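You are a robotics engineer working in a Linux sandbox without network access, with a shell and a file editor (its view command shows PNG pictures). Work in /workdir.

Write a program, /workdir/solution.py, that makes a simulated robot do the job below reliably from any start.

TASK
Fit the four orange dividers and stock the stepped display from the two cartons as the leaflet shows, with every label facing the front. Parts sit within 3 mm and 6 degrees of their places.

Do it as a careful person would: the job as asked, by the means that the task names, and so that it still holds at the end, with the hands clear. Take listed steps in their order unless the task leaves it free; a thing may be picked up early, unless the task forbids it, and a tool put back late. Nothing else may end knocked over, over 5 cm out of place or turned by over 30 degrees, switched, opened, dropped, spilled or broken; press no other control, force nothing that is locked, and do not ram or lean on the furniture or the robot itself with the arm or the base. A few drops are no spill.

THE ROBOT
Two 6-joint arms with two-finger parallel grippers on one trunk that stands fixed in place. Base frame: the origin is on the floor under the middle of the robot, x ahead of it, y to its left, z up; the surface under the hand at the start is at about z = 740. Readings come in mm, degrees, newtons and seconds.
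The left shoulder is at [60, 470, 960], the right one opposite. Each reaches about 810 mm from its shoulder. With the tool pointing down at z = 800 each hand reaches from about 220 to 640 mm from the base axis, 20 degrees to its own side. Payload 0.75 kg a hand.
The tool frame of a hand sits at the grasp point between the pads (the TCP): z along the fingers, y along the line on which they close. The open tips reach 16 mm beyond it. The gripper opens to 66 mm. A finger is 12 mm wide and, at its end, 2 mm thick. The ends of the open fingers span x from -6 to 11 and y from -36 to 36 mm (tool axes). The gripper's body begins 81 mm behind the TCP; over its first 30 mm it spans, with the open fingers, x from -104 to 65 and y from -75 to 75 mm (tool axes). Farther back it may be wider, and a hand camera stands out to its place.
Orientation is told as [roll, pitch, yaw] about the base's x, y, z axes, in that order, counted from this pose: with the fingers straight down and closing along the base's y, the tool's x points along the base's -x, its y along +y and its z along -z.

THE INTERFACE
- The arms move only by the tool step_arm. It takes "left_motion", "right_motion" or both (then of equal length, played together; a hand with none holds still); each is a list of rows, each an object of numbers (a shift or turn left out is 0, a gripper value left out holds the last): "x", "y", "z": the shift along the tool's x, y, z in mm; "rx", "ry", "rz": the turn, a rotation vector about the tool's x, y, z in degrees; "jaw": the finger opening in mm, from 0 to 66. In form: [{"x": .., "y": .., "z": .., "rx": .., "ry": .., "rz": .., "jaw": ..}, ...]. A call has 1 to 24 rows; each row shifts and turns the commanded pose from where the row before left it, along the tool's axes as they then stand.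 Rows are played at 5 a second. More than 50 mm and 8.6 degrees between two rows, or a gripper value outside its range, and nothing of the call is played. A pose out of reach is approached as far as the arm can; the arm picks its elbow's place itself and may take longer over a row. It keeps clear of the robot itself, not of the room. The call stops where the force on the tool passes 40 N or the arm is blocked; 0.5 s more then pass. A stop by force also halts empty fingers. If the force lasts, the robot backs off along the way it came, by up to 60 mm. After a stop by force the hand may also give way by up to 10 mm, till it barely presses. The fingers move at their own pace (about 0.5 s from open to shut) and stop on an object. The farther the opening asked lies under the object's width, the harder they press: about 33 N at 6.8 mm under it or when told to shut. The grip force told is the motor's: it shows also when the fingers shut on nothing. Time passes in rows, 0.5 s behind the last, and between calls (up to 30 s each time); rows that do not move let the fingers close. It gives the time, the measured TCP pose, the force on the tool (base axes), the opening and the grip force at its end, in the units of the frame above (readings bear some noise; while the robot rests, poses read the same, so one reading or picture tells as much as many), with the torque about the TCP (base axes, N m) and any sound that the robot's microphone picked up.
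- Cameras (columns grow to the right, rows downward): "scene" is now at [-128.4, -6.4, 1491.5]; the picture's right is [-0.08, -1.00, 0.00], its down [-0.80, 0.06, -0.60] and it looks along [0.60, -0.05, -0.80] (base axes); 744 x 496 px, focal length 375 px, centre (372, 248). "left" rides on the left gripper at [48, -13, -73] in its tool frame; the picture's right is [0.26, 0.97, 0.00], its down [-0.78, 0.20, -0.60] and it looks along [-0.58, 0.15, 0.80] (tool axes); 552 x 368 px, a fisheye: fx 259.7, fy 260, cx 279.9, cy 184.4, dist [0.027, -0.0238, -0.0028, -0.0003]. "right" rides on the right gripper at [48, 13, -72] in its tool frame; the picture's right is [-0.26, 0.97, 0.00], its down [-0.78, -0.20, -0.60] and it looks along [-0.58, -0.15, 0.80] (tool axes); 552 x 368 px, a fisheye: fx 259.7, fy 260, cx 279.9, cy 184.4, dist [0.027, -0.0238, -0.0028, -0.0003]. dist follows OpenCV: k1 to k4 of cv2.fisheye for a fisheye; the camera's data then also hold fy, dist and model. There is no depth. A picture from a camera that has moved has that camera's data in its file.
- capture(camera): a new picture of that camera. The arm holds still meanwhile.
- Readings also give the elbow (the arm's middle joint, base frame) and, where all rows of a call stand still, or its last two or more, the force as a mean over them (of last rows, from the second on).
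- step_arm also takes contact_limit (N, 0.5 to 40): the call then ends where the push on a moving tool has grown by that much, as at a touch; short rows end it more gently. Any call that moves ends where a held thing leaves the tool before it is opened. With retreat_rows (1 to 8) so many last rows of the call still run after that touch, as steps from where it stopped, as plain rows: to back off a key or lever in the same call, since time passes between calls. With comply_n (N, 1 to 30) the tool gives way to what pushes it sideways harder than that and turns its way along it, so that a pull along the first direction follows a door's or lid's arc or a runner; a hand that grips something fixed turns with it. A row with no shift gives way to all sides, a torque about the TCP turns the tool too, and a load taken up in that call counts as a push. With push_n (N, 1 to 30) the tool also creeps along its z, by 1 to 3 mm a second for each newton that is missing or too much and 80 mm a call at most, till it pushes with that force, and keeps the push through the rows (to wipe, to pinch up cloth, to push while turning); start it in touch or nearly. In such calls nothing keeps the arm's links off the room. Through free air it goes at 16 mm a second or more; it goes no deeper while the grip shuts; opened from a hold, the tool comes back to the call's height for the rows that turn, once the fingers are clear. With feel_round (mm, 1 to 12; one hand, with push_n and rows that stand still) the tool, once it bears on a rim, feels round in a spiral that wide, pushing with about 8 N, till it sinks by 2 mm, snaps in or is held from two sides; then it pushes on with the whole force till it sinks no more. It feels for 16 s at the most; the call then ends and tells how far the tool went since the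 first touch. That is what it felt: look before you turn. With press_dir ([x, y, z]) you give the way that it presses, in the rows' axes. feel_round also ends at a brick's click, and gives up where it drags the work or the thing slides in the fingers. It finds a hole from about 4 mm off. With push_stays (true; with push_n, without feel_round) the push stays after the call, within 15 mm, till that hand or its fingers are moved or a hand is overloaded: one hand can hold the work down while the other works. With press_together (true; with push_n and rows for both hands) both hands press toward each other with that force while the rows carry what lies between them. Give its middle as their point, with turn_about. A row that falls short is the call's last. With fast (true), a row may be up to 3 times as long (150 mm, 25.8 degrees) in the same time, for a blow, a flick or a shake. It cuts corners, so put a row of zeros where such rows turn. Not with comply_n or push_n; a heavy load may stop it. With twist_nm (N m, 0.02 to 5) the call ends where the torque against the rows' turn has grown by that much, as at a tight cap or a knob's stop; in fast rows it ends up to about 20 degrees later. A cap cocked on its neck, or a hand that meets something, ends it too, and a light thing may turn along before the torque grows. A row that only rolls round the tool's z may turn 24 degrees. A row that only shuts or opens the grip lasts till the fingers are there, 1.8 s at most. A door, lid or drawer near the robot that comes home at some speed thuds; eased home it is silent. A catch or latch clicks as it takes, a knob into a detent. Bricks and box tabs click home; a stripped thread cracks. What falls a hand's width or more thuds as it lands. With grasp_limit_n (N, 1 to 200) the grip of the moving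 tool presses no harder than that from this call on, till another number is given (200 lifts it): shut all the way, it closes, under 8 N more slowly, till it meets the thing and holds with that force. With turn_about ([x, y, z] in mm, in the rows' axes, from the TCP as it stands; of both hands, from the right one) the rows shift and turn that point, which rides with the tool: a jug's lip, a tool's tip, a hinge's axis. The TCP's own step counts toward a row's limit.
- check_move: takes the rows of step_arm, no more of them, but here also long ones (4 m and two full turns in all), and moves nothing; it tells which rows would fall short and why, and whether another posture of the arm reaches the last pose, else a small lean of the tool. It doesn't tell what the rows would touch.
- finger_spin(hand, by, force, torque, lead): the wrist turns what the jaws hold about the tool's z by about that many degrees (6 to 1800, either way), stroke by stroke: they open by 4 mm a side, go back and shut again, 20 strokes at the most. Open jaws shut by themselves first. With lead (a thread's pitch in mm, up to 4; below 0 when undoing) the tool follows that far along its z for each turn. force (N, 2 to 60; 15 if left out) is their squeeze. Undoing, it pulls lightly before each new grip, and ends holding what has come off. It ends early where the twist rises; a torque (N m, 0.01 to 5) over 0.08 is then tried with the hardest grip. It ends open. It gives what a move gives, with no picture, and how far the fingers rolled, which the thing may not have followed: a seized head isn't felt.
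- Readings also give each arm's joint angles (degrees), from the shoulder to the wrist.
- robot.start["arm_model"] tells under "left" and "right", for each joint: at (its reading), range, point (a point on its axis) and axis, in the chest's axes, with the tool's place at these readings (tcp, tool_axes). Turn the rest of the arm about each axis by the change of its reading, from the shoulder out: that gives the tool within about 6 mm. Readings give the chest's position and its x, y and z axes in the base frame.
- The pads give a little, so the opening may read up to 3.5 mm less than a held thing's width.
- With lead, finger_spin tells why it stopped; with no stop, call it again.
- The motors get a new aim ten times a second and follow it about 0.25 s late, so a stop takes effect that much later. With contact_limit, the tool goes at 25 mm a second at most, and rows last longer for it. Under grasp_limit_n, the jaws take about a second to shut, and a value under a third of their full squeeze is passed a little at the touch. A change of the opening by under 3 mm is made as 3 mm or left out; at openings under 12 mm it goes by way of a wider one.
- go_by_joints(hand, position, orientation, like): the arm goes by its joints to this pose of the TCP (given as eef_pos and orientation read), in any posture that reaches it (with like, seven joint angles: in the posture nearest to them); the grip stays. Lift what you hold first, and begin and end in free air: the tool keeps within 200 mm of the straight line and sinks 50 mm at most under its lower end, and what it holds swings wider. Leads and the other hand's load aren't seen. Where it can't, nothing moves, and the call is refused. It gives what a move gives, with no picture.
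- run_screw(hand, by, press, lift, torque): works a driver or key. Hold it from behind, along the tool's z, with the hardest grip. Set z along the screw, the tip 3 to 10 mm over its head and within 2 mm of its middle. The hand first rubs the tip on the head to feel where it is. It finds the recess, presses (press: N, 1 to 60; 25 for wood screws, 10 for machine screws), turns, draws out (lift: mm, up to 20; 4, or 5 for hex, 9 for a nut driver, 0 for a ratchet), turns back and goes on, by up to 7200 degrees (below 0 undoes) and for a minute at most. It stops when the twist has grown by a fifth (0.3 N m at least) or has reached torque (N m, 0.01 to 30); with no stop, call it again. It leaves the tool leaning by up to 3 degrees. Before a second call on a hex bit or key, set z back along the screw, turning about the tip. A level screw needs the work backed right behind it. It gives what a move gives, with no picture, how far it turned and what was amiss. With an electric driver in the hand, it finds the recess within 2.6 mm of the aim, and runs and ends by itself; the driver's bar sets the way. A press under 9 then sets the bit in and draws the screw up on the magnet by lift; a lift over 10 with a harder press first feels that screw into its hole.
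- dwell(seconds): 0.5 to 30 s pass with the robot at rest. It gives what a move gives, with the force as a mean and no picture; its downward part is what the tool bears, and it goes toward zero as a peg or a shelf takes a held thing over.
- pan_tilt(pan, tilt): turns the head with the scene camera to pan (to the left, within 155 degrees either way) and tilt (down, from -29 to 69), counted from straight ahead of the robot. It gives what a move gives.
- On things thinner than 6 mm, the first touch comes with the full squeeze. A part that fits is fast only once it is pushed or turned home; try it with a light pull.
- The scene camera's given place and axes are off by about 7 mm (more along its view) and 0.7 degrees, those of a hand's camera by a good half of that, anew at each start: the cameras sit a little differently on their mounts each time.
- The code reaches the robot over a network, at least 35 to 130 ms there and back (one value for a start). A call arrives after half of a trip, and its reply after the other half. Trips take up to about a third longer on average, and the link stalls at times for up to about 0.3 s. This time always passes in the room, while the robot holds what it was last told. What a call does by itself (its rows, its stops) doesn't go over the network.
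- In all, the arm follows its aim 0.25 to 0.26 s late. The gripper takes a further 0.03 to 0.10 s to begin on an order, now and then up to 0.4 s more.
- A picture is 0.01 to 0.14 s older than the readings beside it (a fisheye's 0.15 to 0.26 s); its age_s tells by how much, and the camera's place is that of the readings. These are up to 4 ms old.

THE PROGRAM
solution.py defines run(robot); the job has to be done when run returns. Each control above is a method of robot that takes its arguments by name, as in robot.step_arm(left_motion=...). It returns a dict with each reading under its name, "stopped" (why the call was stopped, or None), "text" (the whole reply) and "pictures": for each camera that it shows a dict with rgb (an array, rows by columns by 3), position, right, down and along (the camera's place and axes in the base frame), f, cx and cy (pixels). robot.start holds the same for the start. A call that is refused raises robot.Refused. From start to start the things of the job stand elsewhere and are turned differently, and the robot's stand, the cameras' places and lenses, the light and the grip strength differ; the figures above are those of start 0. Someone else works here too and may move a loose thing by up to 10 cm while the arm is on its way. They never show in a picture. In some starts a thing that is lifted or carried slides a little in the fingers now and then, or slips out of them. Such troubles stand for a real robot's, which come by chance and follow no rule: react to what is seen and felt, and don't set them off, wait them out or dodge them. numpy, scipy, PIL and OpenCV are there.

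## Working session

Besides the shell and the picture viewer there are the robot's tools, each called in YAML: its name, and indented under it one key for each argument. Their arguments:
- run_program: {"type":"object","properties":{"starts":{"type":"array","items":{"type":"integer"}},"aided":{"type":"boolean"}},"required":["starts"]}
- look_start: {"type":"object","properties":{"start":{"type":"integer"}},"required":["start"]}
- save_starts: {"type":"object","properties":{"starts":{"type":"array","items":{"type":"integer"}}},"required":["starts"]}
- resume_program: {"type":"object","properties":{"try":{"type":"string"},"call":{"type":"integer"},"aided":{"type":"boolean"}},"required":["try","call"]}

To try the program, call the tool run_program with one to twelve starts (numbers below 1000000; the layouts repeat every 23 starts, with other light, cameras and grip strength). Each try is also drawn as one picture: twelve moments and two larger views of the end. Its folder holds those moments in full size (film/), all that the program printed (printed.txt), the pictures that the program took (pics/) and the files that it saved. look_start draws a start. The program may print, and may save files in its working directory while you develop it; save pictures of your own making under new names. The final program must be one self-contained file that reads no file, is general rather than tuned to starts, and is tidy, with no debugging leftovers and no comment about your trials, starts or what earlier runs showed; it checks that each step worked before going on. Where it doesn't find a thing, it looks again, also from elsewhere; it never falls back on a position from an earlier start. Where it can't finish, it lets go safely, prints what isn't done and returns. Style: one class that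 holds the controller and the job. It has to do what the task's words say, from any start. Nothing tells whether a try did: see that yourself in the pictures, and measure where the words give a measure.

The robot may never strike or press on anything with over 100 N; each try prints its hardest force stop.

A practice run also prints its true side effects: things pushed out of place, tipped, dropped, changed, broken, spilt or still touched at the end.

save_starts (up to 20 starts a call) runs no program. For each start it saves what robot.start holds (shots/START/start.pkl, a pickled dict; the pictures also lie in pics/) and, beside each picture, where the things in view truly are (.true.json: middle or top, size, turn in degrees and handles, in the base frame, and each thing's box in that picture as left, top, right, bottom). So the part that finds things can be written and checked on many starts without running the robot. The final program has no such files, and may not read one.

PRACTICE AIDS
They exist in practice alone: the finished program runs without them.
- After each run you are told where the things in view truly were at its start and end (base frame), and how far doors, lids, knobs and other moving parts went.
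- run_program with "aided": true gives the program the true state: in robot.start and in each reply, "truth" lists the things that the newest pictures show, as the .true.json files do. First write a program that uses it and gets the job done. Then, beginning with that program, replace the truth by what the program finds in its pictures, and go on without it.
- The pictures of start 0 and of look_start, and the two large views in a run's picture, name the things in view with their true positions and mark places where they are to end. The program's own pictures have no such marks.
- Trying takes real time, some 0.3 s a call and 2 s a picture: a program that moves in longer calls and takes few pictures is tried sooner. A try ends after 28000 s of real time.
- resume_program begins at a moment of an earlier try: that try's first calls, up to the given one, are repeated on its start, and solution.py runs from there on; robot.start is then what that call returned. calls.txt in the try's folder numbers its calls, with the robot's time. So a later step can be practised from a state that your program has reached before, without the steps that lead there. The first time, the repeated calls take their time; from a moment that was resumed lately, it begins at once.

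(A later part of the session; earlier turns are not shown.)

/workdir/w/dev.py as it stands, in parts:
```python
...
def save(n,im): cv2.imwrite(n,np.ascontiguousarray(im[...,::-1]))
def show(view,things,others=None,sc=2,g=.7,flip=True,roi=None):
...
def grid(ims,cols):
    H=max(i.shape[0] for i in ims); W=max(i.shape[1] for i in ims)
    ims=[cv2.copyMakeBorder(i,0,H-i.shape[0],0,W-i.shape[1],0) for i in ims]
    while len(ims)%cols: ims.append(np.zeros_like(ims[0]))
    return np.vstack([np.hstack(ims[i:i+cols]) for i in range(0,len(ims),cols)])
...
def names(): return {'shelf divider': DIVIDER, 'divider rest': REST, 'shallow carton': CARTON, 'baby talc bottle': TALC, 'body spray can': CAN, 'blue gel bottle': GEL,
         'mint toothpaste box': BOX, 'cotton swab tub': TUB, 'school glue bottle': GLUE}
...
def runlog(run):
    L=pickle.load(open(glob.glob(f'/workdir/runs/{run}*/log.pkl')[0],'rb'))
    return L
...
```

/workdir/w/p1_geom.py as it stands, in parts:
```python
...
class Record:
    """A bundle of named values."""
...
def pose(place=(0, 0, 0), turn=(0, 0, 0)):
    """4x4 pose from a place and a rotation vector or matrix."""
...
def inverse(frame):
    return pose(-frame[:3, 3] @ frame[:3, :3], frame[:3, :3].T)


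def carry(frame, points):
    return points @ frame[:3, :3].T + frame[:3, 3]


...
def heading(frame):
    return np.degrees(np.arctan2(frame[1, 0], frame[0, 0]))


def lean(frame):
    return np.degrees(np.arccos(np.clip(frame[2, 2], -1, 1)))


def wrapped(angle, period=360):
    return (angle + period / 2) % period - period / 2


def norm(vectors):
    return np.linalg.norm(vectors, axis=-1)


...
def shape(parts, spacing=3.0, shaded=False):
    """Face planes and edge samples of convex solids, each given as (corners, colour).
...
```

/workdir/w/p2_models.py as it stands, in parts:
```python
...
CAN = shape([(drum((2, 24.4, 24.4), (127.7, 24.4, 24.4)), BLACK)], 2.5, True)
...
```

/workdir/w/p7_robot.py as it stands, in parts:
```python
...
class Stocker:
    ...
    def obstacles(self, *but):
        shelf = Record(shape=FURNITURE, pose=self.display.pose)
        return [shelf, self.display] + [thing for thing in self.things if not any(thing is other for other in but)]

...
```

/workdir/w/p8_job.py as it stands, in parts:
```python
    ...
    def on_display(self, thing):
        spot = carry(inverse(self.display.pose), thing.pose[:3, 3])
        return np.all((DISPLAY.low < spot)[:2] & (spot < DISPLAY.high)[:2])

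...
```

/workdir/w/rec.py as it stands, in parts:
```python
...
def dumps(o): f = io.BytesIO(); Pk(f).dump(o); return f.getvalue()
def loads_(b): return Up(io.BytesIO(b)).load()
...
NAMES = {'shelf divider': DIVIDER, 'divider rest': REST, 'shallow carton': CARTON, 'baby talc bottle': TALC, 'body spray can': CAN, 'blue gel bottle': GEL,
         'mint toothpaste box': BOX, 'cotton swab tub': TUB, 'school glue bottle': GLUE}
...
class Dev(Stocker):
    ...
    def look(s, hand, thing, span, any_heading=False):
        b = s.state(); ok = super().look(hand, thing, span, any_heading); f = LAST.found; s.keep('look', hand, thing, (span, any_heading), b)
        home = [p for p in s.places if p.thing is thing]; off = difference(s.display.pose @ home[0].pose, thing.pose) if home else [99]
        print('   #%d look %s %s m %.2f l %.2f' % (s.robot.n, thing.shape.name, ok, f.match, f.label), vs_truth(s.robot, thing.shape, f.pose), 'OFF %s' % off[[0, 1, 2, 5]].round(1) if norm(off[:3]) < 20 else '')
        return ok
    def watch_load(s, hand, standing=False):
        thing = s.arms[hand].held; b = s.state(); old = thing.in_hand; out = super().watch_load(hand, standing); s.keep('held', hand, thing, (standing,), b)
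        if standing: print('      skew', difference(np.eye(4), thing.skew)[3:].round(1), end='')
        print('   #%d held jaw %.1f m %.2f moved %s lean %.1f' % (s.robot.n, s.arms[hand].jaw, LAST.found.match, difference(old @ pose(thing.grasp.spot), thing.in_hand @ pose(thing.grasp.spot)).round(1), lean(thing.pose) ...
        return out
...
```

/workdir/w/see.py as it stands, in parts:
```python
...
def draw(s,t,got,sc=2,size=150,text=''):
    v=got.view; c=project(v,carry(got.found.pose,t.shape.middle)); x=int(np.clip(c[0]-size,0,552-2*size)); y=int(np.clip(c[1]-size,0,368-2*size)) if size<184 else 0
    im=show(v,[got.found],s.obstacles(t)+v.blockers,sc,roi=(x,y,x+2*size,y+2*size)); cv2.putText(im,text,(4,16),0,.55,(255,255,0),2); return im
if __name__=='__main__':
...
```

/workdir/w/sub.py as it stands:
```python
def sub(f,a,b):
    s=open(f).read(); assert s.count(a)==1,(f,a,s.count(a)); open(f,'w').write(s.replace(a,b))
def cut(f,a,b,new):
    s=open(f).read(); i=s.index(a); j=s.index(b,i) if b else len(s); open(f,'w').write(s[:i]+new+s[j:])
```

View /workdir/w/a.png

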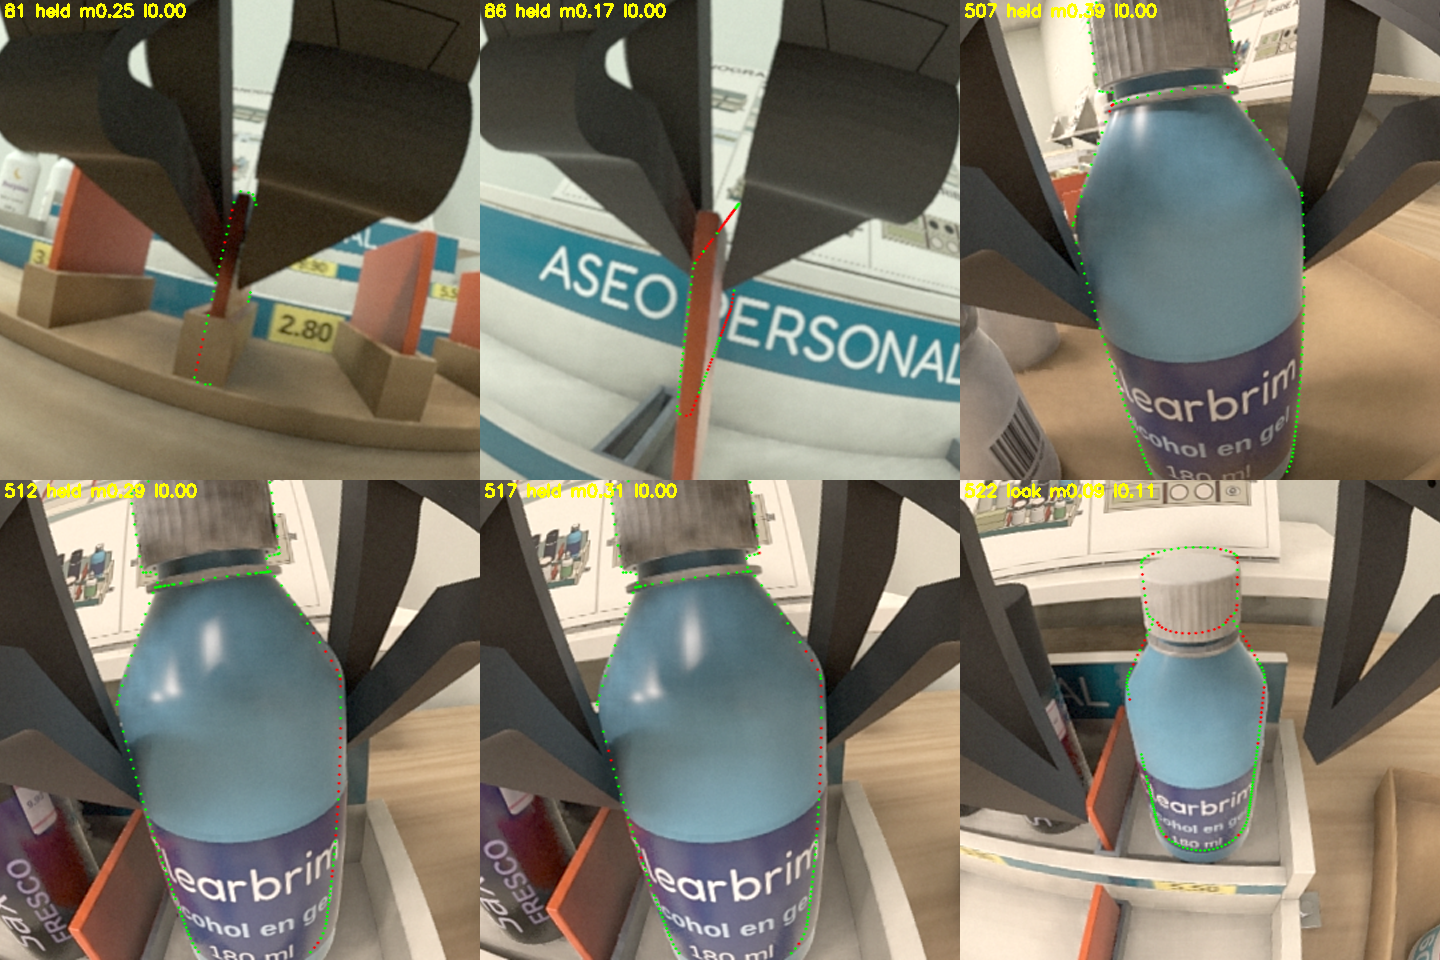

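```bash
cd /workdir/w; export OMP_NUM_THREADS=1 OPENBLAS_NUM_THREADS=1; grep -n "look.*False" ../runs/017_start16/printed.txt ../runs/017_start3/printed.txt ../runs/017_start22/printed.txt | cut -c13-150 | head -60
```

```text
start16/printed.txt:5:   #77 look divider False m 0.29 l 0.00 true-est [ 1.  -0.3 -0.2] yaw 0.3 tilt 0 z0 748 
start16/printed.txt:10:   #100 look divider False m 0.27 l 0.00 true-est [ 1.3 -0.2  0. ] yaw 0.0 tilt 0 z0 748 
start16/printed.txt:15:   #123 look divider False m 0.23 l 0.00 true-est [1.2 0.5 0.1] yaw 0.3 tilt 0 z0 748 
start16/printed.txt:317:   #698 look tub False m 0.16 l 0.18 true-est [-2.6 -3.5 -0.8] yaw 3.5 tilt 0 z0 740 
start16/printed.txt:382:   #803 look tub False m 0.15 l 0.43 true-est [ 1.5  4.6 -0. ] yaw 9.5 tilt 0 z0 752 OFF [ 0.6 -0.3  0.   0.3]
start16/printed.txt:385:   #809 look tub False m 0.28 l 0.63 true-est [-0.7  1.6  0.4] yaw 0.9 tilt 0 z0 752 OFF [ 3.8 -0.6 -0.   0.9]
start16/printed.txt:390:   #832 look tub False m 0.29 l 0.64 true-est [-0.8  1.6  0.5] yaw 0.8 tilt 0 z0 752 OFF [ 4.  -0.6 -0.2  1.2]
start16/printed.txt:395:   #855 look tub False m 0.25 l 0.64 true-est [-0.8  1.6  0.5] yaw 0.6 tilt 0 z0 752 OFF [ 4.1 -0.5 -0.2  1.2]
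start16/printed.txt:448:   #982 look tub False m 0.15 l 0.45 true-est [0.9 4.7 0.4] yaw 8.8 tilt 0 z0 752 OFF [-1.9  0.  -0.3  1.6]
start3/printed.txt:50:   #166 look talc False m 0.24 l 0.24 true-est [-2.6 -1.7  4. ] yaw -11.4 tilt 0 z0 744 
start3/printed.txt:51:   #169 look talc False m 0.15 l 0.10 true-est [2.  2.  2.8] yaw -151.7 tilt 0 z0 744 
start3/printed.txt:54:   #174 look talc False m 0.20 l 0.03 true-est [-4.9 -3.8  4.2] yaw -12.3 tilt 0 z0 744 
start3/printed.txt:59:   #197 look talc False m 0.25 l 0.03 true-est [-5.4 -4.5  4.4] yaw -12.4 tilt 0 z0 744 
start3/printed.txt:170:   #382 look talc False m 0.24 l 0.08 true-est [-4.9 -2.7  0.9] yaw 140.7 tilt 0 z0 744 
start3/printed.txt:200:   #442 look talc False m 0.22 l 0.10 true-est [-4.3 -2.8  2.5] yaw 143.5 tilt 0 z0 744 
start3/printed.txt:337:   #689 look talc False m 0.28 l 0.37 true-est [-4.7 -3.1  2.8] yaw 0.5 tilt 0 z0 786 OFF [-1.1 -1.5 -1.   1.1]
start3/printed.txt:596:   #1151 look divider False m 0.25 l 0.00 true-est [-4.6  0.6 -0.1] yaw -1.0 tilt 0 z0 752 OFF [ 0.6 -0.1  0.   0.3
start3/printed.txt:597:   #1153 look divider False m 0.26 l 0.00 true-est [-4.7 -3.4 -0.2] yaw -3.8 tilt 0 z0 752 OFF [ 0.6 -0.1  0.   0.3
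start22/printed.txt:51:   #168 look divider False m 0.29 l 0.00 true-est [ 0.1  0.7 -0.3] yaw -0.4 tilt 1 z0 752 OFF [ 1.1 -0.2  0.  -0.2]
start22/printed.txt:101:   #246 look can False m 0.20 l 0.32 true-est [-3.5 -0.2  0.6] yaw -1.9 tilt 0 z0 786 OFF [-0.3 -0.5  0.   0.1]
start22/printed.txt:102:   #248 look can False m 0.14 l 0.37 true-est [-3.5 -1.9  0.7] yaw 8.1 tilt 0 z0 786 OFF [-0.3 -0.5  0.   0.1]
start22/printed.txt:419:   #798 look tub False m 0.16 l 0.30 true-est [ 0.6 -3.4  0.5] yaw -9.3 tilt 0 z0 752 OFF [-0.8  0.4  0.  -0. ]
start22/printed.txt:420:   #801 look tub False m 0.28 l 0.49 true-est [1.  1.1 0.8] yaw 0.8 tilt 0 z0 752 OFF [-0.8  0.4  0.  -0. ]
start22/printed.txt:434:   #827 look tub False m 0.16 l 0.20 true-est [0.5 5.2 0.4] yaw 3.1 tilt 0 z0 752 OFF [2.2 0.7 0.  0.1]
start22/printed.txt:435:   #830 look tub False m 0.21 l 0.45 true-est [0.4 2.7 0.5] yaw 4.3 tilt 0 z0 752 OFF [2.2 0.7 0.  0.1]
start22/printed.txt:535:   #1015 look divider False m 0.26 l 0.00 true-est [ 0.7 -1.8  0.1] yaw -3.8 tilt 1 z0 752 OFF [ 0.2  0.1 -0.8  0.
start22/printed.txt:544:   #1043 look tub False m 0.17 l 0.42 true-est [2.1 4.5 0.7] yaw 7.6 tilt 0 z0 752 OFF [ 0.1  1.7 -0.2 -3.5]
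```

```bash
cd /workdir/w; export OMP_NUM_THREADS=1 OPENBLAS_NUM_THREADS=1; python3 see.py 017_start16 "(77,123,698,803,809,982)" 110; cp a.png b.png;  python3 see.py 017_start3 "(166,169,174,382,689,1151)" 150
```

```text
77 [-1.65  3.57  0.05 -2.93 -0.01 -0.42] [1.52 0.81 0.96 0.59 0.2  0.37]
123 [-1.36  2.67 -0.11 -3.81 -0.01 -0.76] [1.55 0.91 1.1  0.85 0.2  0.41]
698 [-1.01 -0.06  1.05 -0.   -0.01 -3.47] [0.42 0.64 0.68 0.19 0.19 6.16]
803 [ 1.23 -3.55  0.05  0.02  0.02 -7.78] [0.43 0.27 0.3  0.18 0.19 1.42]
809 [ 0.25 -0.17 -0.27 -0.01 -0.02  0.2 ] [0.26 0.29 0.33 0.19 0.18 1.16]
982 [-1.72 -3.93 -0.04  0.03  0.   -9.43] [0.46 0.25 0.29 0.18 0.2  1.41]
166 [-1.9  -0.36 -3.34 -0.    0.02  7.35] [0.65 0.56 0.22 0.18 0.17 3.02]
169 [ -6.52  -4.04  -2.1   -0.    -0.02 147.64] [0.55 0.64 0.21 0.18 0.18 1.64]
174 [-0.68  1.07 -0.41 -0.06 -0.02 12.18] [0.75 0.61 0.56 0.19 0.19 5.15]
382 [ 1.02  2.23 -0.21 -0.    0.02 57.17] [0.79 0.46 0.53 0.15 0.19 1.48]
689 [ 1.13  0.58 -0.19 -0.08  0.06 -0.38] [0.61 0.39 0.32 0.16 0.19 0.7 ]
1151 [-0.01 -1.2  -0.22  3.23 -0.    0.83] [1.74 1.27 1.49 1.66 0.2  1.01]
```

View /workdir/w/b.png

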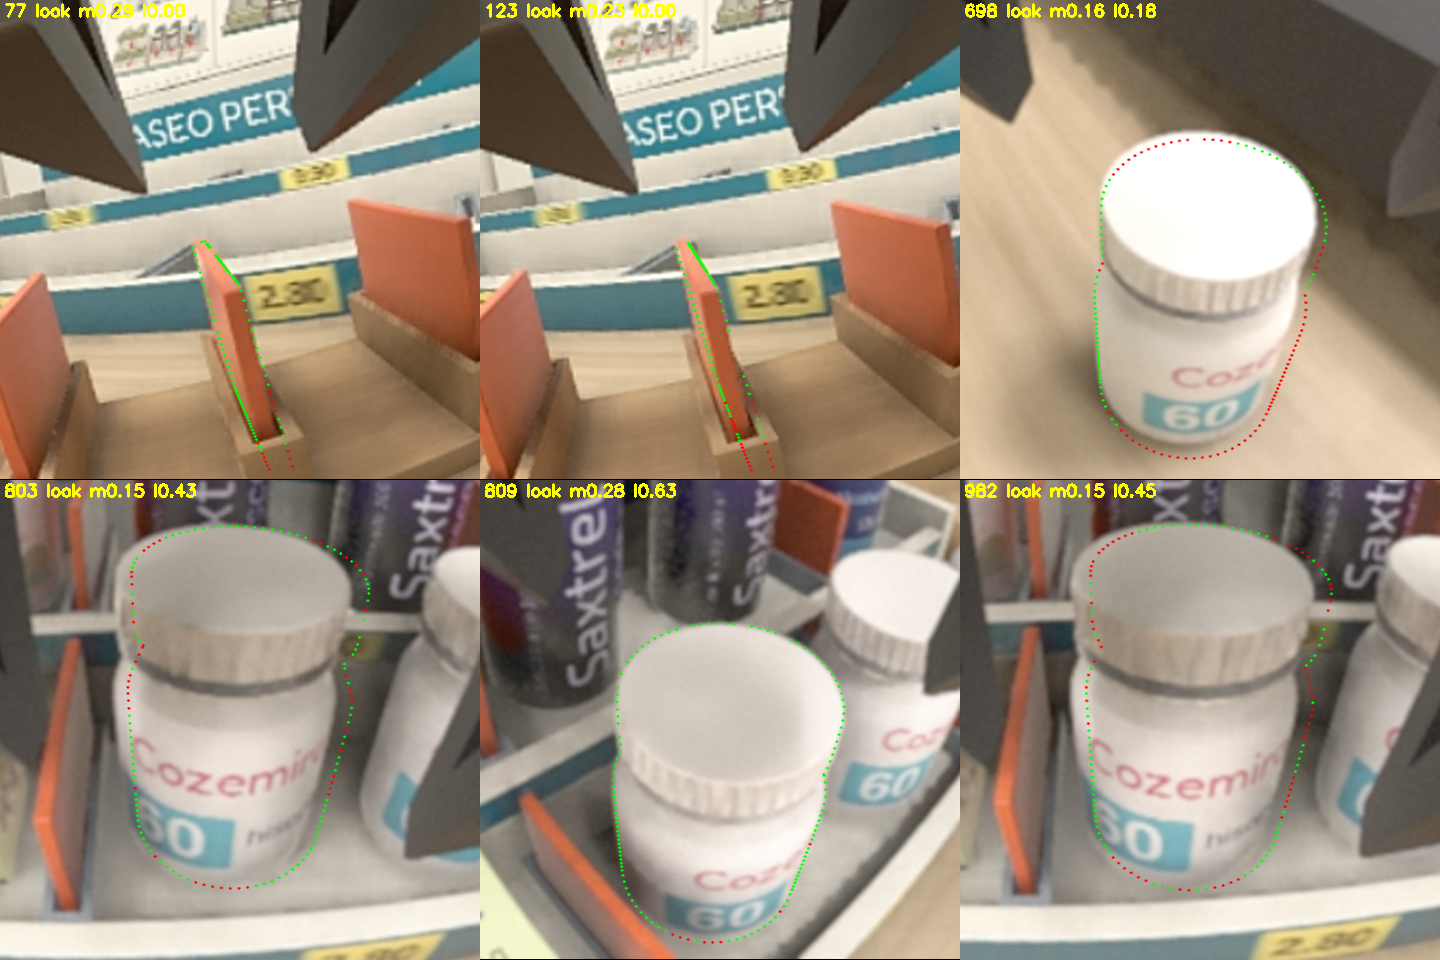

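View /workdir/w/a.png

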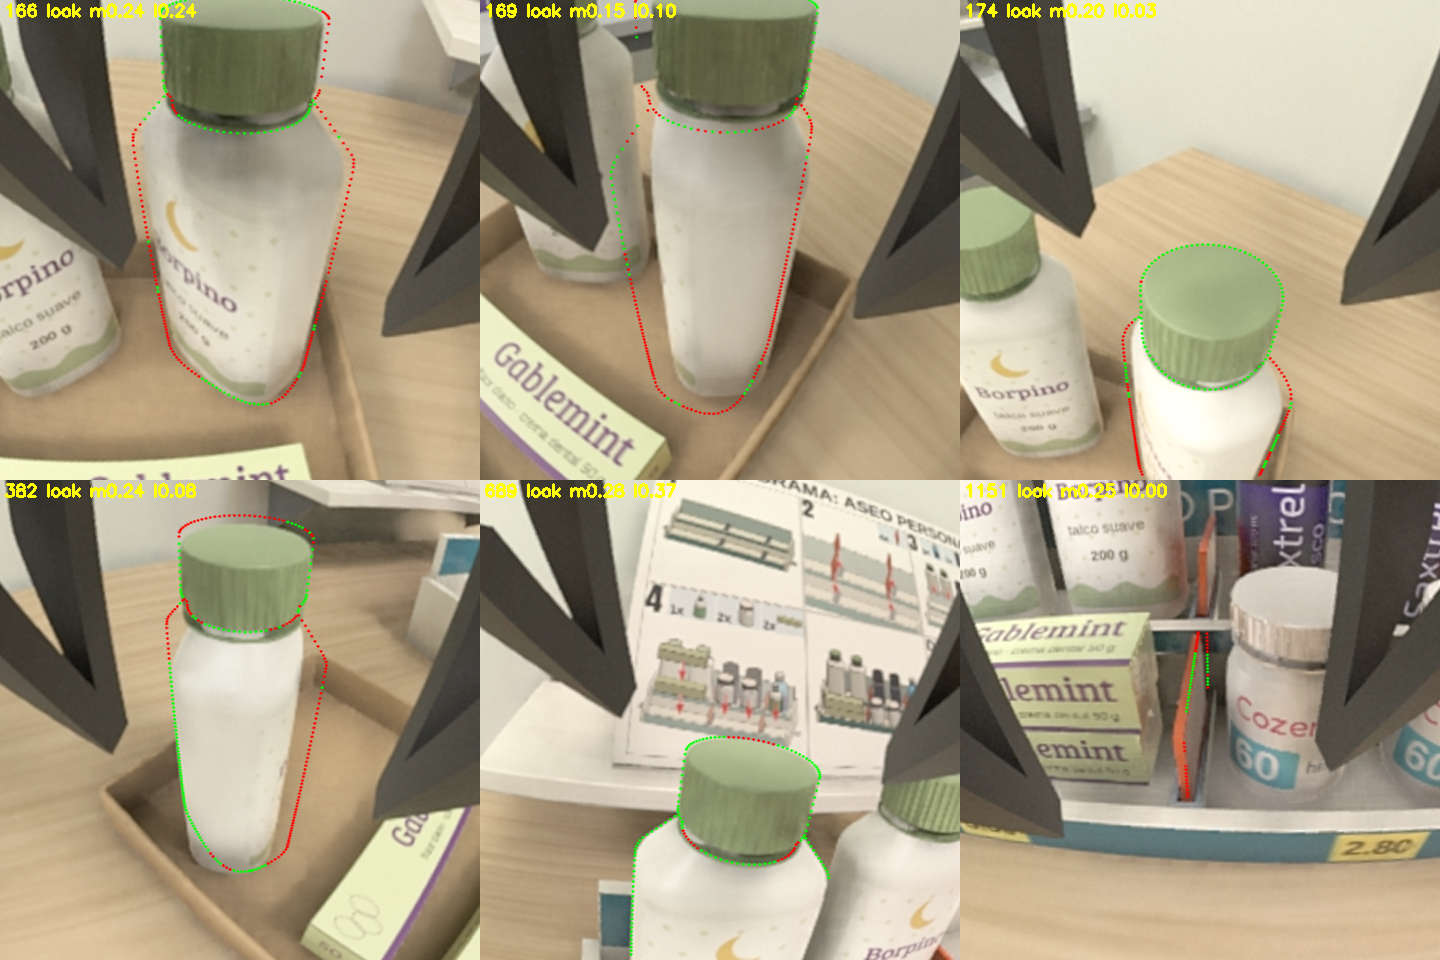

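```bash
cd /workdir/w; export OMP_NUM_THREADS=1 OPENBLAS_NUM_THREADS=1; cat > mkset.py <<'E'
# collects the looks of runs into set/<run>.pkl : state, picture, truth
from dev import *
os.makedirs('set',exist_ok=True)
for run in sys.argv[1:]:
    L=runlog(run); b=L.get('base',0); out=[]
    for k in L['looks']:
        rep=L['log'][k['n']-b][2]; cam,p=L['log'][k['n']-b][1]['camera'],None
        st=loads_(k['state']); st['sightings']=[]
        out.append(dict(run=run,n=k['n'],kind=k['kind'],hand=k['hand'],index=k['index'],args=k['args'],state=dumps(st),pic=rep['pictures'][cam],truth=rep.get('truth')))
    pickle.dump(out,open('set/%s.pkl'%run,'wb')); print(run,len(out))
E
python3 mkset.py 017_start3 017_start7 017_start16 017_start22; du -sh set; df -h /workdir | tail -1; du -sh ../runs; cat > ev.py <<'E'
# usage: ev.py KIND NAMES [runs] -> replays looks, writes ev_<tag>.pkl, prints a summary
from dev import *
import dev, multiprocessing as mp
Y0={3:-100,7:0,16:100,22:0}
def one(k,drawit=False):
    s=Stocker.__new__(Stocker); vars(s).update(loads_(k['state'])); p=dict(k['pic']); p['rgb']=cv2.imdecode(p['rgb'],1)
    s.robot=Record(capture=lambda camera:{'pictures':{camera:p}}); s.trace=lambda *a:None
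    t=s.things[k['index']]; got=Record(before=t.pose,known=t.known); a,b=dev.locate,dev.locate_held
    def w(f):
        def g(view,*x,**y): got.view=view; got.found=f(view,*x,**y); return got.found
        return g
    dev.locate,dev.locate_held=w(a),w(b); t0=time.time()
    try: ok=s.look(k['hand'],t,*k['args']) if k['kind']=='look' else s.watch_load(k['hand'],*k['args'])
    finally: dev.locate,dev.locate_held=a,b
    f=got.found; P=f.pose if k['kind']=='look' and not ok else t.pose; mid=carry(P,Z*t.shape.high[2]/2)
    c=[x for x in k['truth'] or [] if names().get(x['name']) is t.shape]; r=Record(run=k['run'],n=k['n'],name=t.shape.name,ok=ok,m=f.match,l=getattr(f,'label',0),dt=time.time()-t0,shelf=bool(s.on_display(t)),known=t.known,hand=k['hand'],args=k['args'],lean=lean(P),err=None)
    if c:
        x=min(c,key=lambda x:norm(x['centre']-mid)); start=int(k['run'].split('start')[1]); r.tilt=x['tilt']
        if r.shelf: D=pose((512.6,Y0[start],740))@inverse(s.display.pose); P=D@P; mid=carry(D,mid)
        r.err=np.r_[x['centre']-mid,wrapped(x['yaw']+90-heading(P),180 if t.shape is CAN else t.shape.period)]
    if drawit:
        from see import draw
        return draw(s,t,got,240/drawit,drawit,'%s %d m%.2f l%.2f'%(k['run'][9:],k['n'],r.m,r.l))
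    return vars(r)
def load(kind=None,only=None):
    out=[]
    for f in sorted(glob.glob('set/*.pkl')):
        for k in pickle.load(open(f,'rb')):
            if kind and k['kind']!=kind: continue
            if only and loads_(k['state'])['things'][k['index']].shape.name not in only: continue
            out.append(k)
    return out
if __name__=='__main__':
    if sys.argv[1]=='draw':
        want=eval(sys.argv[2]); ims=[one(k,int(sys.argv[3])) for k in load() if (int(k['run'].split('start')[1]),k['n']) in want]; save('a.png',grid(ims,min(3,len(ims)))); sys.exit()
    K=load(sys.argv[1],sys.argv[2].split(',') if sys.argv[2]!='all' else None)
    with mp.Pool(2) as P: R=[Record(**r) for r in P.map(one,K,4)]
    pickle.dump([vars(r) for r in R],open('ev.pkl','wb'))
    for name in sorted({r.name for r in R}):
        for shelf in (False,True):
            G=[r for r in R if r.name==name and r.shelf==shelf and r.err is not None]
            if not G: continue
            if sys.argv[1]=='look':
                bad=[r for r in G if not r.ok or norm(r.err[:2])>(1.9 if shelf else 7.5) or r.known and abs(r.err[3])>3.5]
            else: bad=[r for r in G if abs(r.lean-r.tilt)>1.5 or shelf and norm(r.err[:2])>2.2]
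            good=[r for r in G if r not in bad]; E=np.array([r.err*[1,1,1,r.known] for r in good] or np.zeros((1,4)))
            print('%-10s %s n %3d bad %2d mean %s sd %s m10%% %.2f l10%% %.2f t %.1f'%(name,'shelf' if shelf else 'table',len(G),len(bad),E.mean(0).round(1),E.std(0).round(2),np.percentile([r.m for r in good] or [0],10),np.percentile([r.l for r in good] or [0],10),np.mean([r.dt for r in G])))
            if len(sys.argv)>3:
                for r in bad[:int(sys.argv[3])]: print('      (%s,%d) %s m%.2f l%.2f %s lean %.1f/%d'%(r.run[9:],r.n,r.ok,r.m,r.l,r.err.round(1),r.lean,r.tilt))
E
python3 - <<'E'
import pickle
from dev import *
for r in (3,7,16,22):
    K=pickle.load(open('set/017_start%d.pkl'%r,'rb')); st=loads_(K[-1]['state']); print(r,st['display'].pose[:3,3],heading(st['display'].pose))
E
time python3 ev.py look all 4
```

```text
017_start3 203
017_start7 191
017_start16 180
017_start22 213
254M	set
/dev/vda        252G  3.5G   78G   5% /
1.5G	../runs
3 [516.32 -98.05 740.39] -0.1618948145902328
7 [511.74   1.34 741.32] 0.04737601896206387
16 [513.08  99.02 741.31] -0.024022506940076318
22 [511.18  -1.24 740.93] 0.09601503280819121
can        table n  29 bad  0 mean [-0.7  0.4  1.7  0.2] sd [2.31 1.73 0.84 0.73] m10% 0.47 l10% 0.31 t 0.9
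can        shelf n  22 bad  4 mean [-0.2  0.2  1.8  1.1] sd [0.27 0.45 0.13 1.03] m10% 0.17 l10% 0.76 t 0.9
      (22,246) False m0.20 l0.32 [-4.9 -1.3  1.5 -1.8] lean 0.0/0
      (22,248) False m0.14 l0.37 [-4.9 -2.9  1.6  8.2] lean 0.0/0
      (3,797) True m0.33 l0.82 [-0.2  0.8  1.7  3.6] lean 0.1/0
      (7,1022) True m0.15 l0.82 [-0.3  0.   1.6  3.9] lean 0.1/0
divider    table n  42 bad  4 mean [ 0.  -0.2  0.3 -0.1] sd [2.57 2.29 0.44 0.37] m10% 0.42 l10% 0.00 t 0.1
      (16,77) False m0.29 l0.00 [ 1.  -0.3 -0.2  0.3] lean 3.2/0
      (16,100) False m0.27 l0.00 [ 1.3 -0.2  0.   0. ] lean 3.2/0
      (16,123) False m0.23 l0.00 [1.2 0.5 0.1 0.3] lean 4.7/0
      (22,72) True m0.34 l0.00 [ 1.   2.3 -0.   4. ] lean 0.3/0
divider    shelf n  37 bad 18 mean [-0.5  0.   1.  -0.1] sd [0.79 0.54 0.49 0.36] m10% 0.40 l10% 0.00 t 0.4
      (16,213) True m0.32 l0.00 [-1.8 -0.8  0.7 -0.4] lean 1.0/0
      (16,242) True m0.38 l0.00 [-2.6  0.1  0.9  0.4] lean 1.1/0
      (16,952) True m0.46 l0.00 [-1.4  1.9  1.6 -0.4] lean 2.3/0
      (16,955) True m0.50 l0.00 [-2.2  0.3  1.2  0.1] lean 1.4/0
gel        table n   8 bad  0 mean [-0.4  0.8  1.3 -0.7] sd [2.43 1.12 0.69 0.46] m10% 0.42 l10% 0.83 t 1.0
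gel        shelf n  20 bad  5 mean [ 0.4  0.   1.7 -0.8] sd [0.34 0.57 0.12 0.32] m10% 0.29 l10% 0.84 t 1.0
      (3,846) True m0.46 l0.72 [-2.1  0.1  1.5 -0.9] lean 0.1/0
      (7,522) False m0.09 l0.11 [-7.3 -1.3  1.1 -0.7] lean 0.0/0
      (7,525) False m0.26 l0.00 [ -1.7  -2.5   1.5 -12.4] lean 0.1/0
      (7,528) False m0.21 l0.00 [-6.7  0.3  1.3 10.8] lean 0.0/0
glue       table n   8 bad  0 mean [-1.3  0.4  0.9 -0.2] sd [2.25 1.5  0.36 0.33] m10% 0.32 l10% 0.71 t 0.9
glue       shelf n  12 bad  0 mean [-0.3 -0.3  0.8  0.1] sd [0.29 0.88 0.08 1.05] m10% 0.22 l10% 0.77 t 0.9
talc       table n  34 bad  6 mean [-2.7 -1.9  2.6  0.2] sd [3.15 1.99 1.6  0.46] m10% 0.39 l10% 0.33 t 1.1
      (3,166) False m0.24 l0.24 [ -2.6  -1.7   4.  -11.4] lean 0.0/0
      (3,169) False m0.15 l0.10 [   2.     2.     2.8 -151.7] lean 0.0/0
      (3,174) False m0.20 l0.03 [ -4.9  -3.8   4.2 -12.3] lean 0.1/0
      (3,197) False m0.25 l0.03 [ -5.4  -4.5   4.4 -12.4] lean 0.0/0
talc       shelf n  40 bad  1 mean [0.6 0.2 2.6 0.1] sd [0.43 0.66 0.27 0.31] m10% 0.28 l10% 0.55 t 1.1
      (3,689) False m0.28 l0.37 [-0.5 -1.6  3.2  0.3] lean 0.2/0
toothpaste table n  19 bad  0 mean [-0.1  0.2  1.6 -0.1] sd [2.77 1.15 1.34 0.24] m10% 0.53 l10% 0.95 t 0.3
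toothpaste shelf n  38 bad  0 mean [-0.1  0.6  2.  -0.1] sd [0.49 0.51 0.35 0.24] m10% 0.50 l10% 0.93 t 0.6
tub        table n  19 bad  1 mean [-0.9  0.6  1.9  0.2] sd [2.5  1.29 0.72 0.25] m10% 0.50 l10% 0.67 t 0.7
      (16,698) False m0.16 l0.18 [-2.6 -3.5 -0.8  3.5] lean 0.0/0
tub        shelf n  62 bad 17 mean [-0.  -0.   1.7  0.4] sd [0.27 0.4  0.17 0.41] m10% 0.27 l10% 0.66 t 1.2
      (16,803) False m0.15 l0.43 [2.  3.6 1.3 9.5] lean 0.0/0
      (16,809) False m0.28 l0.63 [-0.2  0.6  1.7  0.9] lean 0.0/0
      (16,832) False m0.29 l0.64 [-0.3  0.6  1.8  0.8] lean 0.0/0
      (16,855) False m0.25 l0.64 [-0.4  0.6  1.8  0.6] lean 0.0/0
real	2m37.903s
user	5m6.732s
sys	0m3.394s
```

```bash
cd /workdir/w; export OMP_NUM_THREADS=1 OPENBLAS_NUM_THREADS=1; time python3 ev.py held all 6
```

```text
can        table n  24 bad  1 mean [-0.2 -0.5  1.1 -0.5] sd [2.3  1.71 0.76 1.58] m10% 0.45 l10% 0.00 t 0.2
      (7,370) None m0.35 l0.00 [ 3.1 -5.7  1.4 -4.5] lean 4.6/0
can        shelf n  29 bad  6 mean [-0.4 -0.   1.5  0.5] sd [0.44 0.43 0.37 0.73] m10% 0.34 l10% 0.00 t 0.5
      (16,359) None m0.40 l0.00 [-2.1  1.1  1.   0.2] lean 1.3/0
      (16,369) None m0.33 l0.00 [-2.9  0.6  1.1  0.1] lean 0.7/2
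      (22,222) None m0.47 l0.00 [-5.3 -2.5  1.3 -0.2] lean 3.5/1
      (22,230) None m0.40 l0.00 [-5.7 -3.   0.9  0.1] lean 1.3/4
      (22,238) None m0.38 l0.00 [-5.1 -3.3  1.2 -0.3] lean 4.2/5
      (22,242) None m0.43 l0.00 [-5.6 -2.1  1.3 -0.1] lean 0.4/1
divider    table n  25 bad  6 mean [ 0.7 -0.5  0.7 -0.3] sd [2.74 1.58 0.62 0.82] m10% 0.25 l10% 0.00 t 0.1
      (7,106) None m0.18 l0.00 [-15.3  -0.5  -2.5   0.7] lean 1.0/97
      (7,123) None m0.11 l0.00 [-15.4  -0.3  11.1   0.1] lean 9.2/133
      (7,128) None m0.11 l0.00 [-13.4  -1.5  24.    1.6] lean 24.6/146
      (7,133) None m0.34 l0.00 [-10.2  -1.4   7.5   1.7] lean 7.7/172
      (7,138) None m0.22 l0.00 [-11.6  -1.7   5.4   0.7] lean 20.8/159
      (7,170) None m0.52 l0.00 [-0.4 -0.2 -0.9 -0.6] lean 0.5/180
divider    shelf n  34 bad  6 mean [-0.6  0.   1.5  0.1] sd [1.09 0.47 0.7  0.31] m10% 0.44 l10% 0.00 t 0.1
      (16,239) None m0.51 l0.00 [-1.9 -0.4  1.7 -0.1] lean 0.4/2
      (3,115) None m0.60 l0.00 [-2.2  1.1  1.8  0.4] lean 0.4/0
      (7,86) None m0.17 l0.00 [-32.3  -4.2 -14.5   3.3] lean 26.0/87
      (7,175) None m0.60 l0.00 [-1.2 -1.6  0.6  0.1] lean 0.5/180
      (7,180) None m0.43 l0.00 [-1.  -0.8  1.4 -0.1] lean 1.4/179
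      (7,226) None m0.41 l0.00 [ 3.8 -0.2  1.1 -1.3] lean 0.1/1
gel        table n   4 bad  0 mean [-0.1  0.1  1.6 -0.7] sd [2.15 0.83 0.61 0.24] m10% 0.32 l10% 0.00 t 0.2
gel        shelf n  21 bad  2 mean [-0.9  0.6  2.9 -1.1] sd [0.41 0.43 0.56 0.27] m10% 0.28 l10% 0.00 t 0.3
      (7,512) None m0.29 l0.00 [-3.5 -0.3  2.7 -1.1] lean 3.2/0
      (7,517) None m0.31 l0.00 [-3.5 -0.7  2.7 -1.1] lean 0.3/4
glue       table n   4 bad  0 mean [-1.   1.7  2.   0.1] sd [2.39 1.27 1.03 0.33] m10% 0.35 l10% 0.00 t 0.2
glue       shelf n  14 bad  3 mean [-1.2 -0.1  2.6 -0.3] sd [0.33 1.18 0.24 1.05] m10% 0.33 l10% 0.00 t 0.3
      (3,1107) None m0.44 l0.00 [-1.7  2.3  2.7  0.5] lean 0.8/1
      (3,1116) None m0.47 l0.00 [-1.9  2.1  2.8  1.1] lean 0.1/0
      (3,1138) None m0.49 l0.00 [-1.4  1.7  2.5 -0.7] lean 0.7/1
talc       table n  23 bad  0 mean [-3.5 -2.6  2.5  0.5] sd [2.81 1.68 1.54 0.59] m10% 0.37 l10% 0.00 t 0.2
talc       shelf n  63 bad 13 mean [ 0.3 -0.5  2.8  0.1] sd [0.95 0.83 0.97 0.37] m10% 0.31 l10% 0.00 t 0.3
      (22,308) None m0.36 l0.00 [ 1.   0.4  2.7 -0.8] lean 1.5/0
      (3,252) None m0.40 l0.00 [3.6 0.  2.  0.5] lean 2.0/0
      (3,273) None m0.36 l0.00 [ 2.7 -0.3  1.7  0.8] lean 0.8/3
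      (3,276) None m0.41 l0.00 [ 2.9 -0.1  2.4  0.3] lean 0.2/3
      (3,347) None m0.42 l0.00 [ 1.8 -0.1  1.2 -0.3] lean 1.2/3
      (3,398) None m0.36 l0.00 [-1.6 -1.7  4.3 -0.5] lean 0.7/1
toothpaste table n  17 bad  0 mean [-0.1  0.2  1.8  0.2] sd [1.79 1.39 1.1  0.31] m10% 0.34 l10% 0.00 t 0.2
toothpaste shelf n  59 bad 39 mean [0.5 1.2 3.  0.1] sd [0.64 1.17 2.33 0.35] m10% 0.30 l10% 0.00 t 0.4
      (16,491) None m0.57 l0.00 [ 0.8 -2.3  2.9  0.4] lean 0.1/0
      (16,497) None m0.46 l0.00 [ 0.6 -2.8  3.  -0.1] lean 0.1/0
      (16,513) None m0.40 l0.00 [-0.2  2.2  2.1  0.1] lean 0.7/1
      (16,534) None m0.44 l0.00 [ 0.3  2.3  2.3 -0.2] lean 0.9/1
      (16,583) None m0.41 l0.00 [0.  2.3 2.1 0.3] lean 0.6/1
      (16,587) None m0.38 l0.00 [-0.2  2.6  2.6 -0.1] lean 0.5/0
tub        table n  11 bad  0 mean [-0.5  0.8  1.6  0. ] sd [2.18 1.5  0.87 0.26] m10% 0.43 l10% 0.00 t 0.2
tub        shelf n  69 bad  2 mean [-0.2 -0.1  2.3 -2.3] sd [0.4  0.52 0.3  4.67] m10% 0.47 l10% 0.00 t 0.3
      (16,755) None m0.52 l0.00 [-0.1  0.6  2.9 -0.3] lean 0.3/2
      (16,763) None m0.52 l0.00 [-0.7  0.8  1.9 -0.2] lean 0.5/2
real	1m1.710s
user	1m57.439s
sys	0m2.285s
```

```bash
cd /workdir/w; export OMP_NUM_THREADS=1 OPENBLAS_NUM_THREADS=1; python3 - <<'E'
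from sub import *
sub('see.py',"im=show(v,[got.found],s.obstacles(t)+v.blockers,sc,roi=(x,y,x+2*size,y+2*size));","im=show(v,[got.found,s.display],s.obstacles(t)+v.blockers+[got.found],sc if size<184 else 1.3,roi=(x,y,x+2*size,y+2*size) if size<184 else None);")
E
grep -n "leg can" -A8 ../runs/017_start22/printed.txt | grep -v hop | sed -n 1,12p | cut -c1-180; python3 ev.py draw "[(22,217),(22,222),(16,497),(16,587),(3,252),(7,226)]" 184; python3 - <<'E'
import cv2
a=cv2.imread('a.png'); h,w=a.shape[:2]; print(a.shape)
E
```

```text
55:#178 leg can right pitch 24 az 110 [  0.   0. 116.] to [280.  75. 740.] False 3.1 t 382
56-   #181 look can True m 0.49 l 0.28 true-est [1.5 1.9 2.9] yaw -0.8 tilt 0 z0 744 
57-     reach [ 0.2 -1.3 -1.3]
58-      skew [-0.3 -0.3  0. ]   #185 held jaw 47.7 m 0.53 moved [-0.5  0.4 -0.4  0.6 -0.  -0.4] lean 0.7 true-est [1.7 1.1 2.2] yaw -1.9 tilt 1 z0 744
59-   #191 held jaw 47.7 m 0.46 moved [ 0.   0.1 -0.2  0.2  0.3  0.1] lean 1.8 true-est [ 2.4 -0.6  0.5] yaw -1.3 tilt 2 z0 759
63-   #196 held jaw 47.7 m 0.46 moved [-0.  -0.1  0.1 -0.1 -0.2  0.2] lean 0.7 true-est [ 2.2 -0.8  1.3] yaw -1.6 tilt 1 z0 743
--
65:#198 leg can right pitch 53 az 30 [  0.   0. 116.] to [647. -11. 786.] True 1.4 t 422
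66-   #202 look can True m 0.59 l 0.58 true-est [ 1.9 -0.7  0.1] yaw 0.1 tilt 0 z0 740 
67-     reach [ 3.  -0.5  0.1]
68-     reach [ 0.5  0.4 -0. ]
69-      skew [ 0.3 -0.5 -0. ]   #207 held jaw 47.4 m 0.61 moved [-0.5  0.2  0.6 -0.2  0.  -0. ] lean 0.1 true-est [ 1.4 -0.   0. ] yaw -0.1 tilt 0 z0 740
(956, 2154, 3)
```

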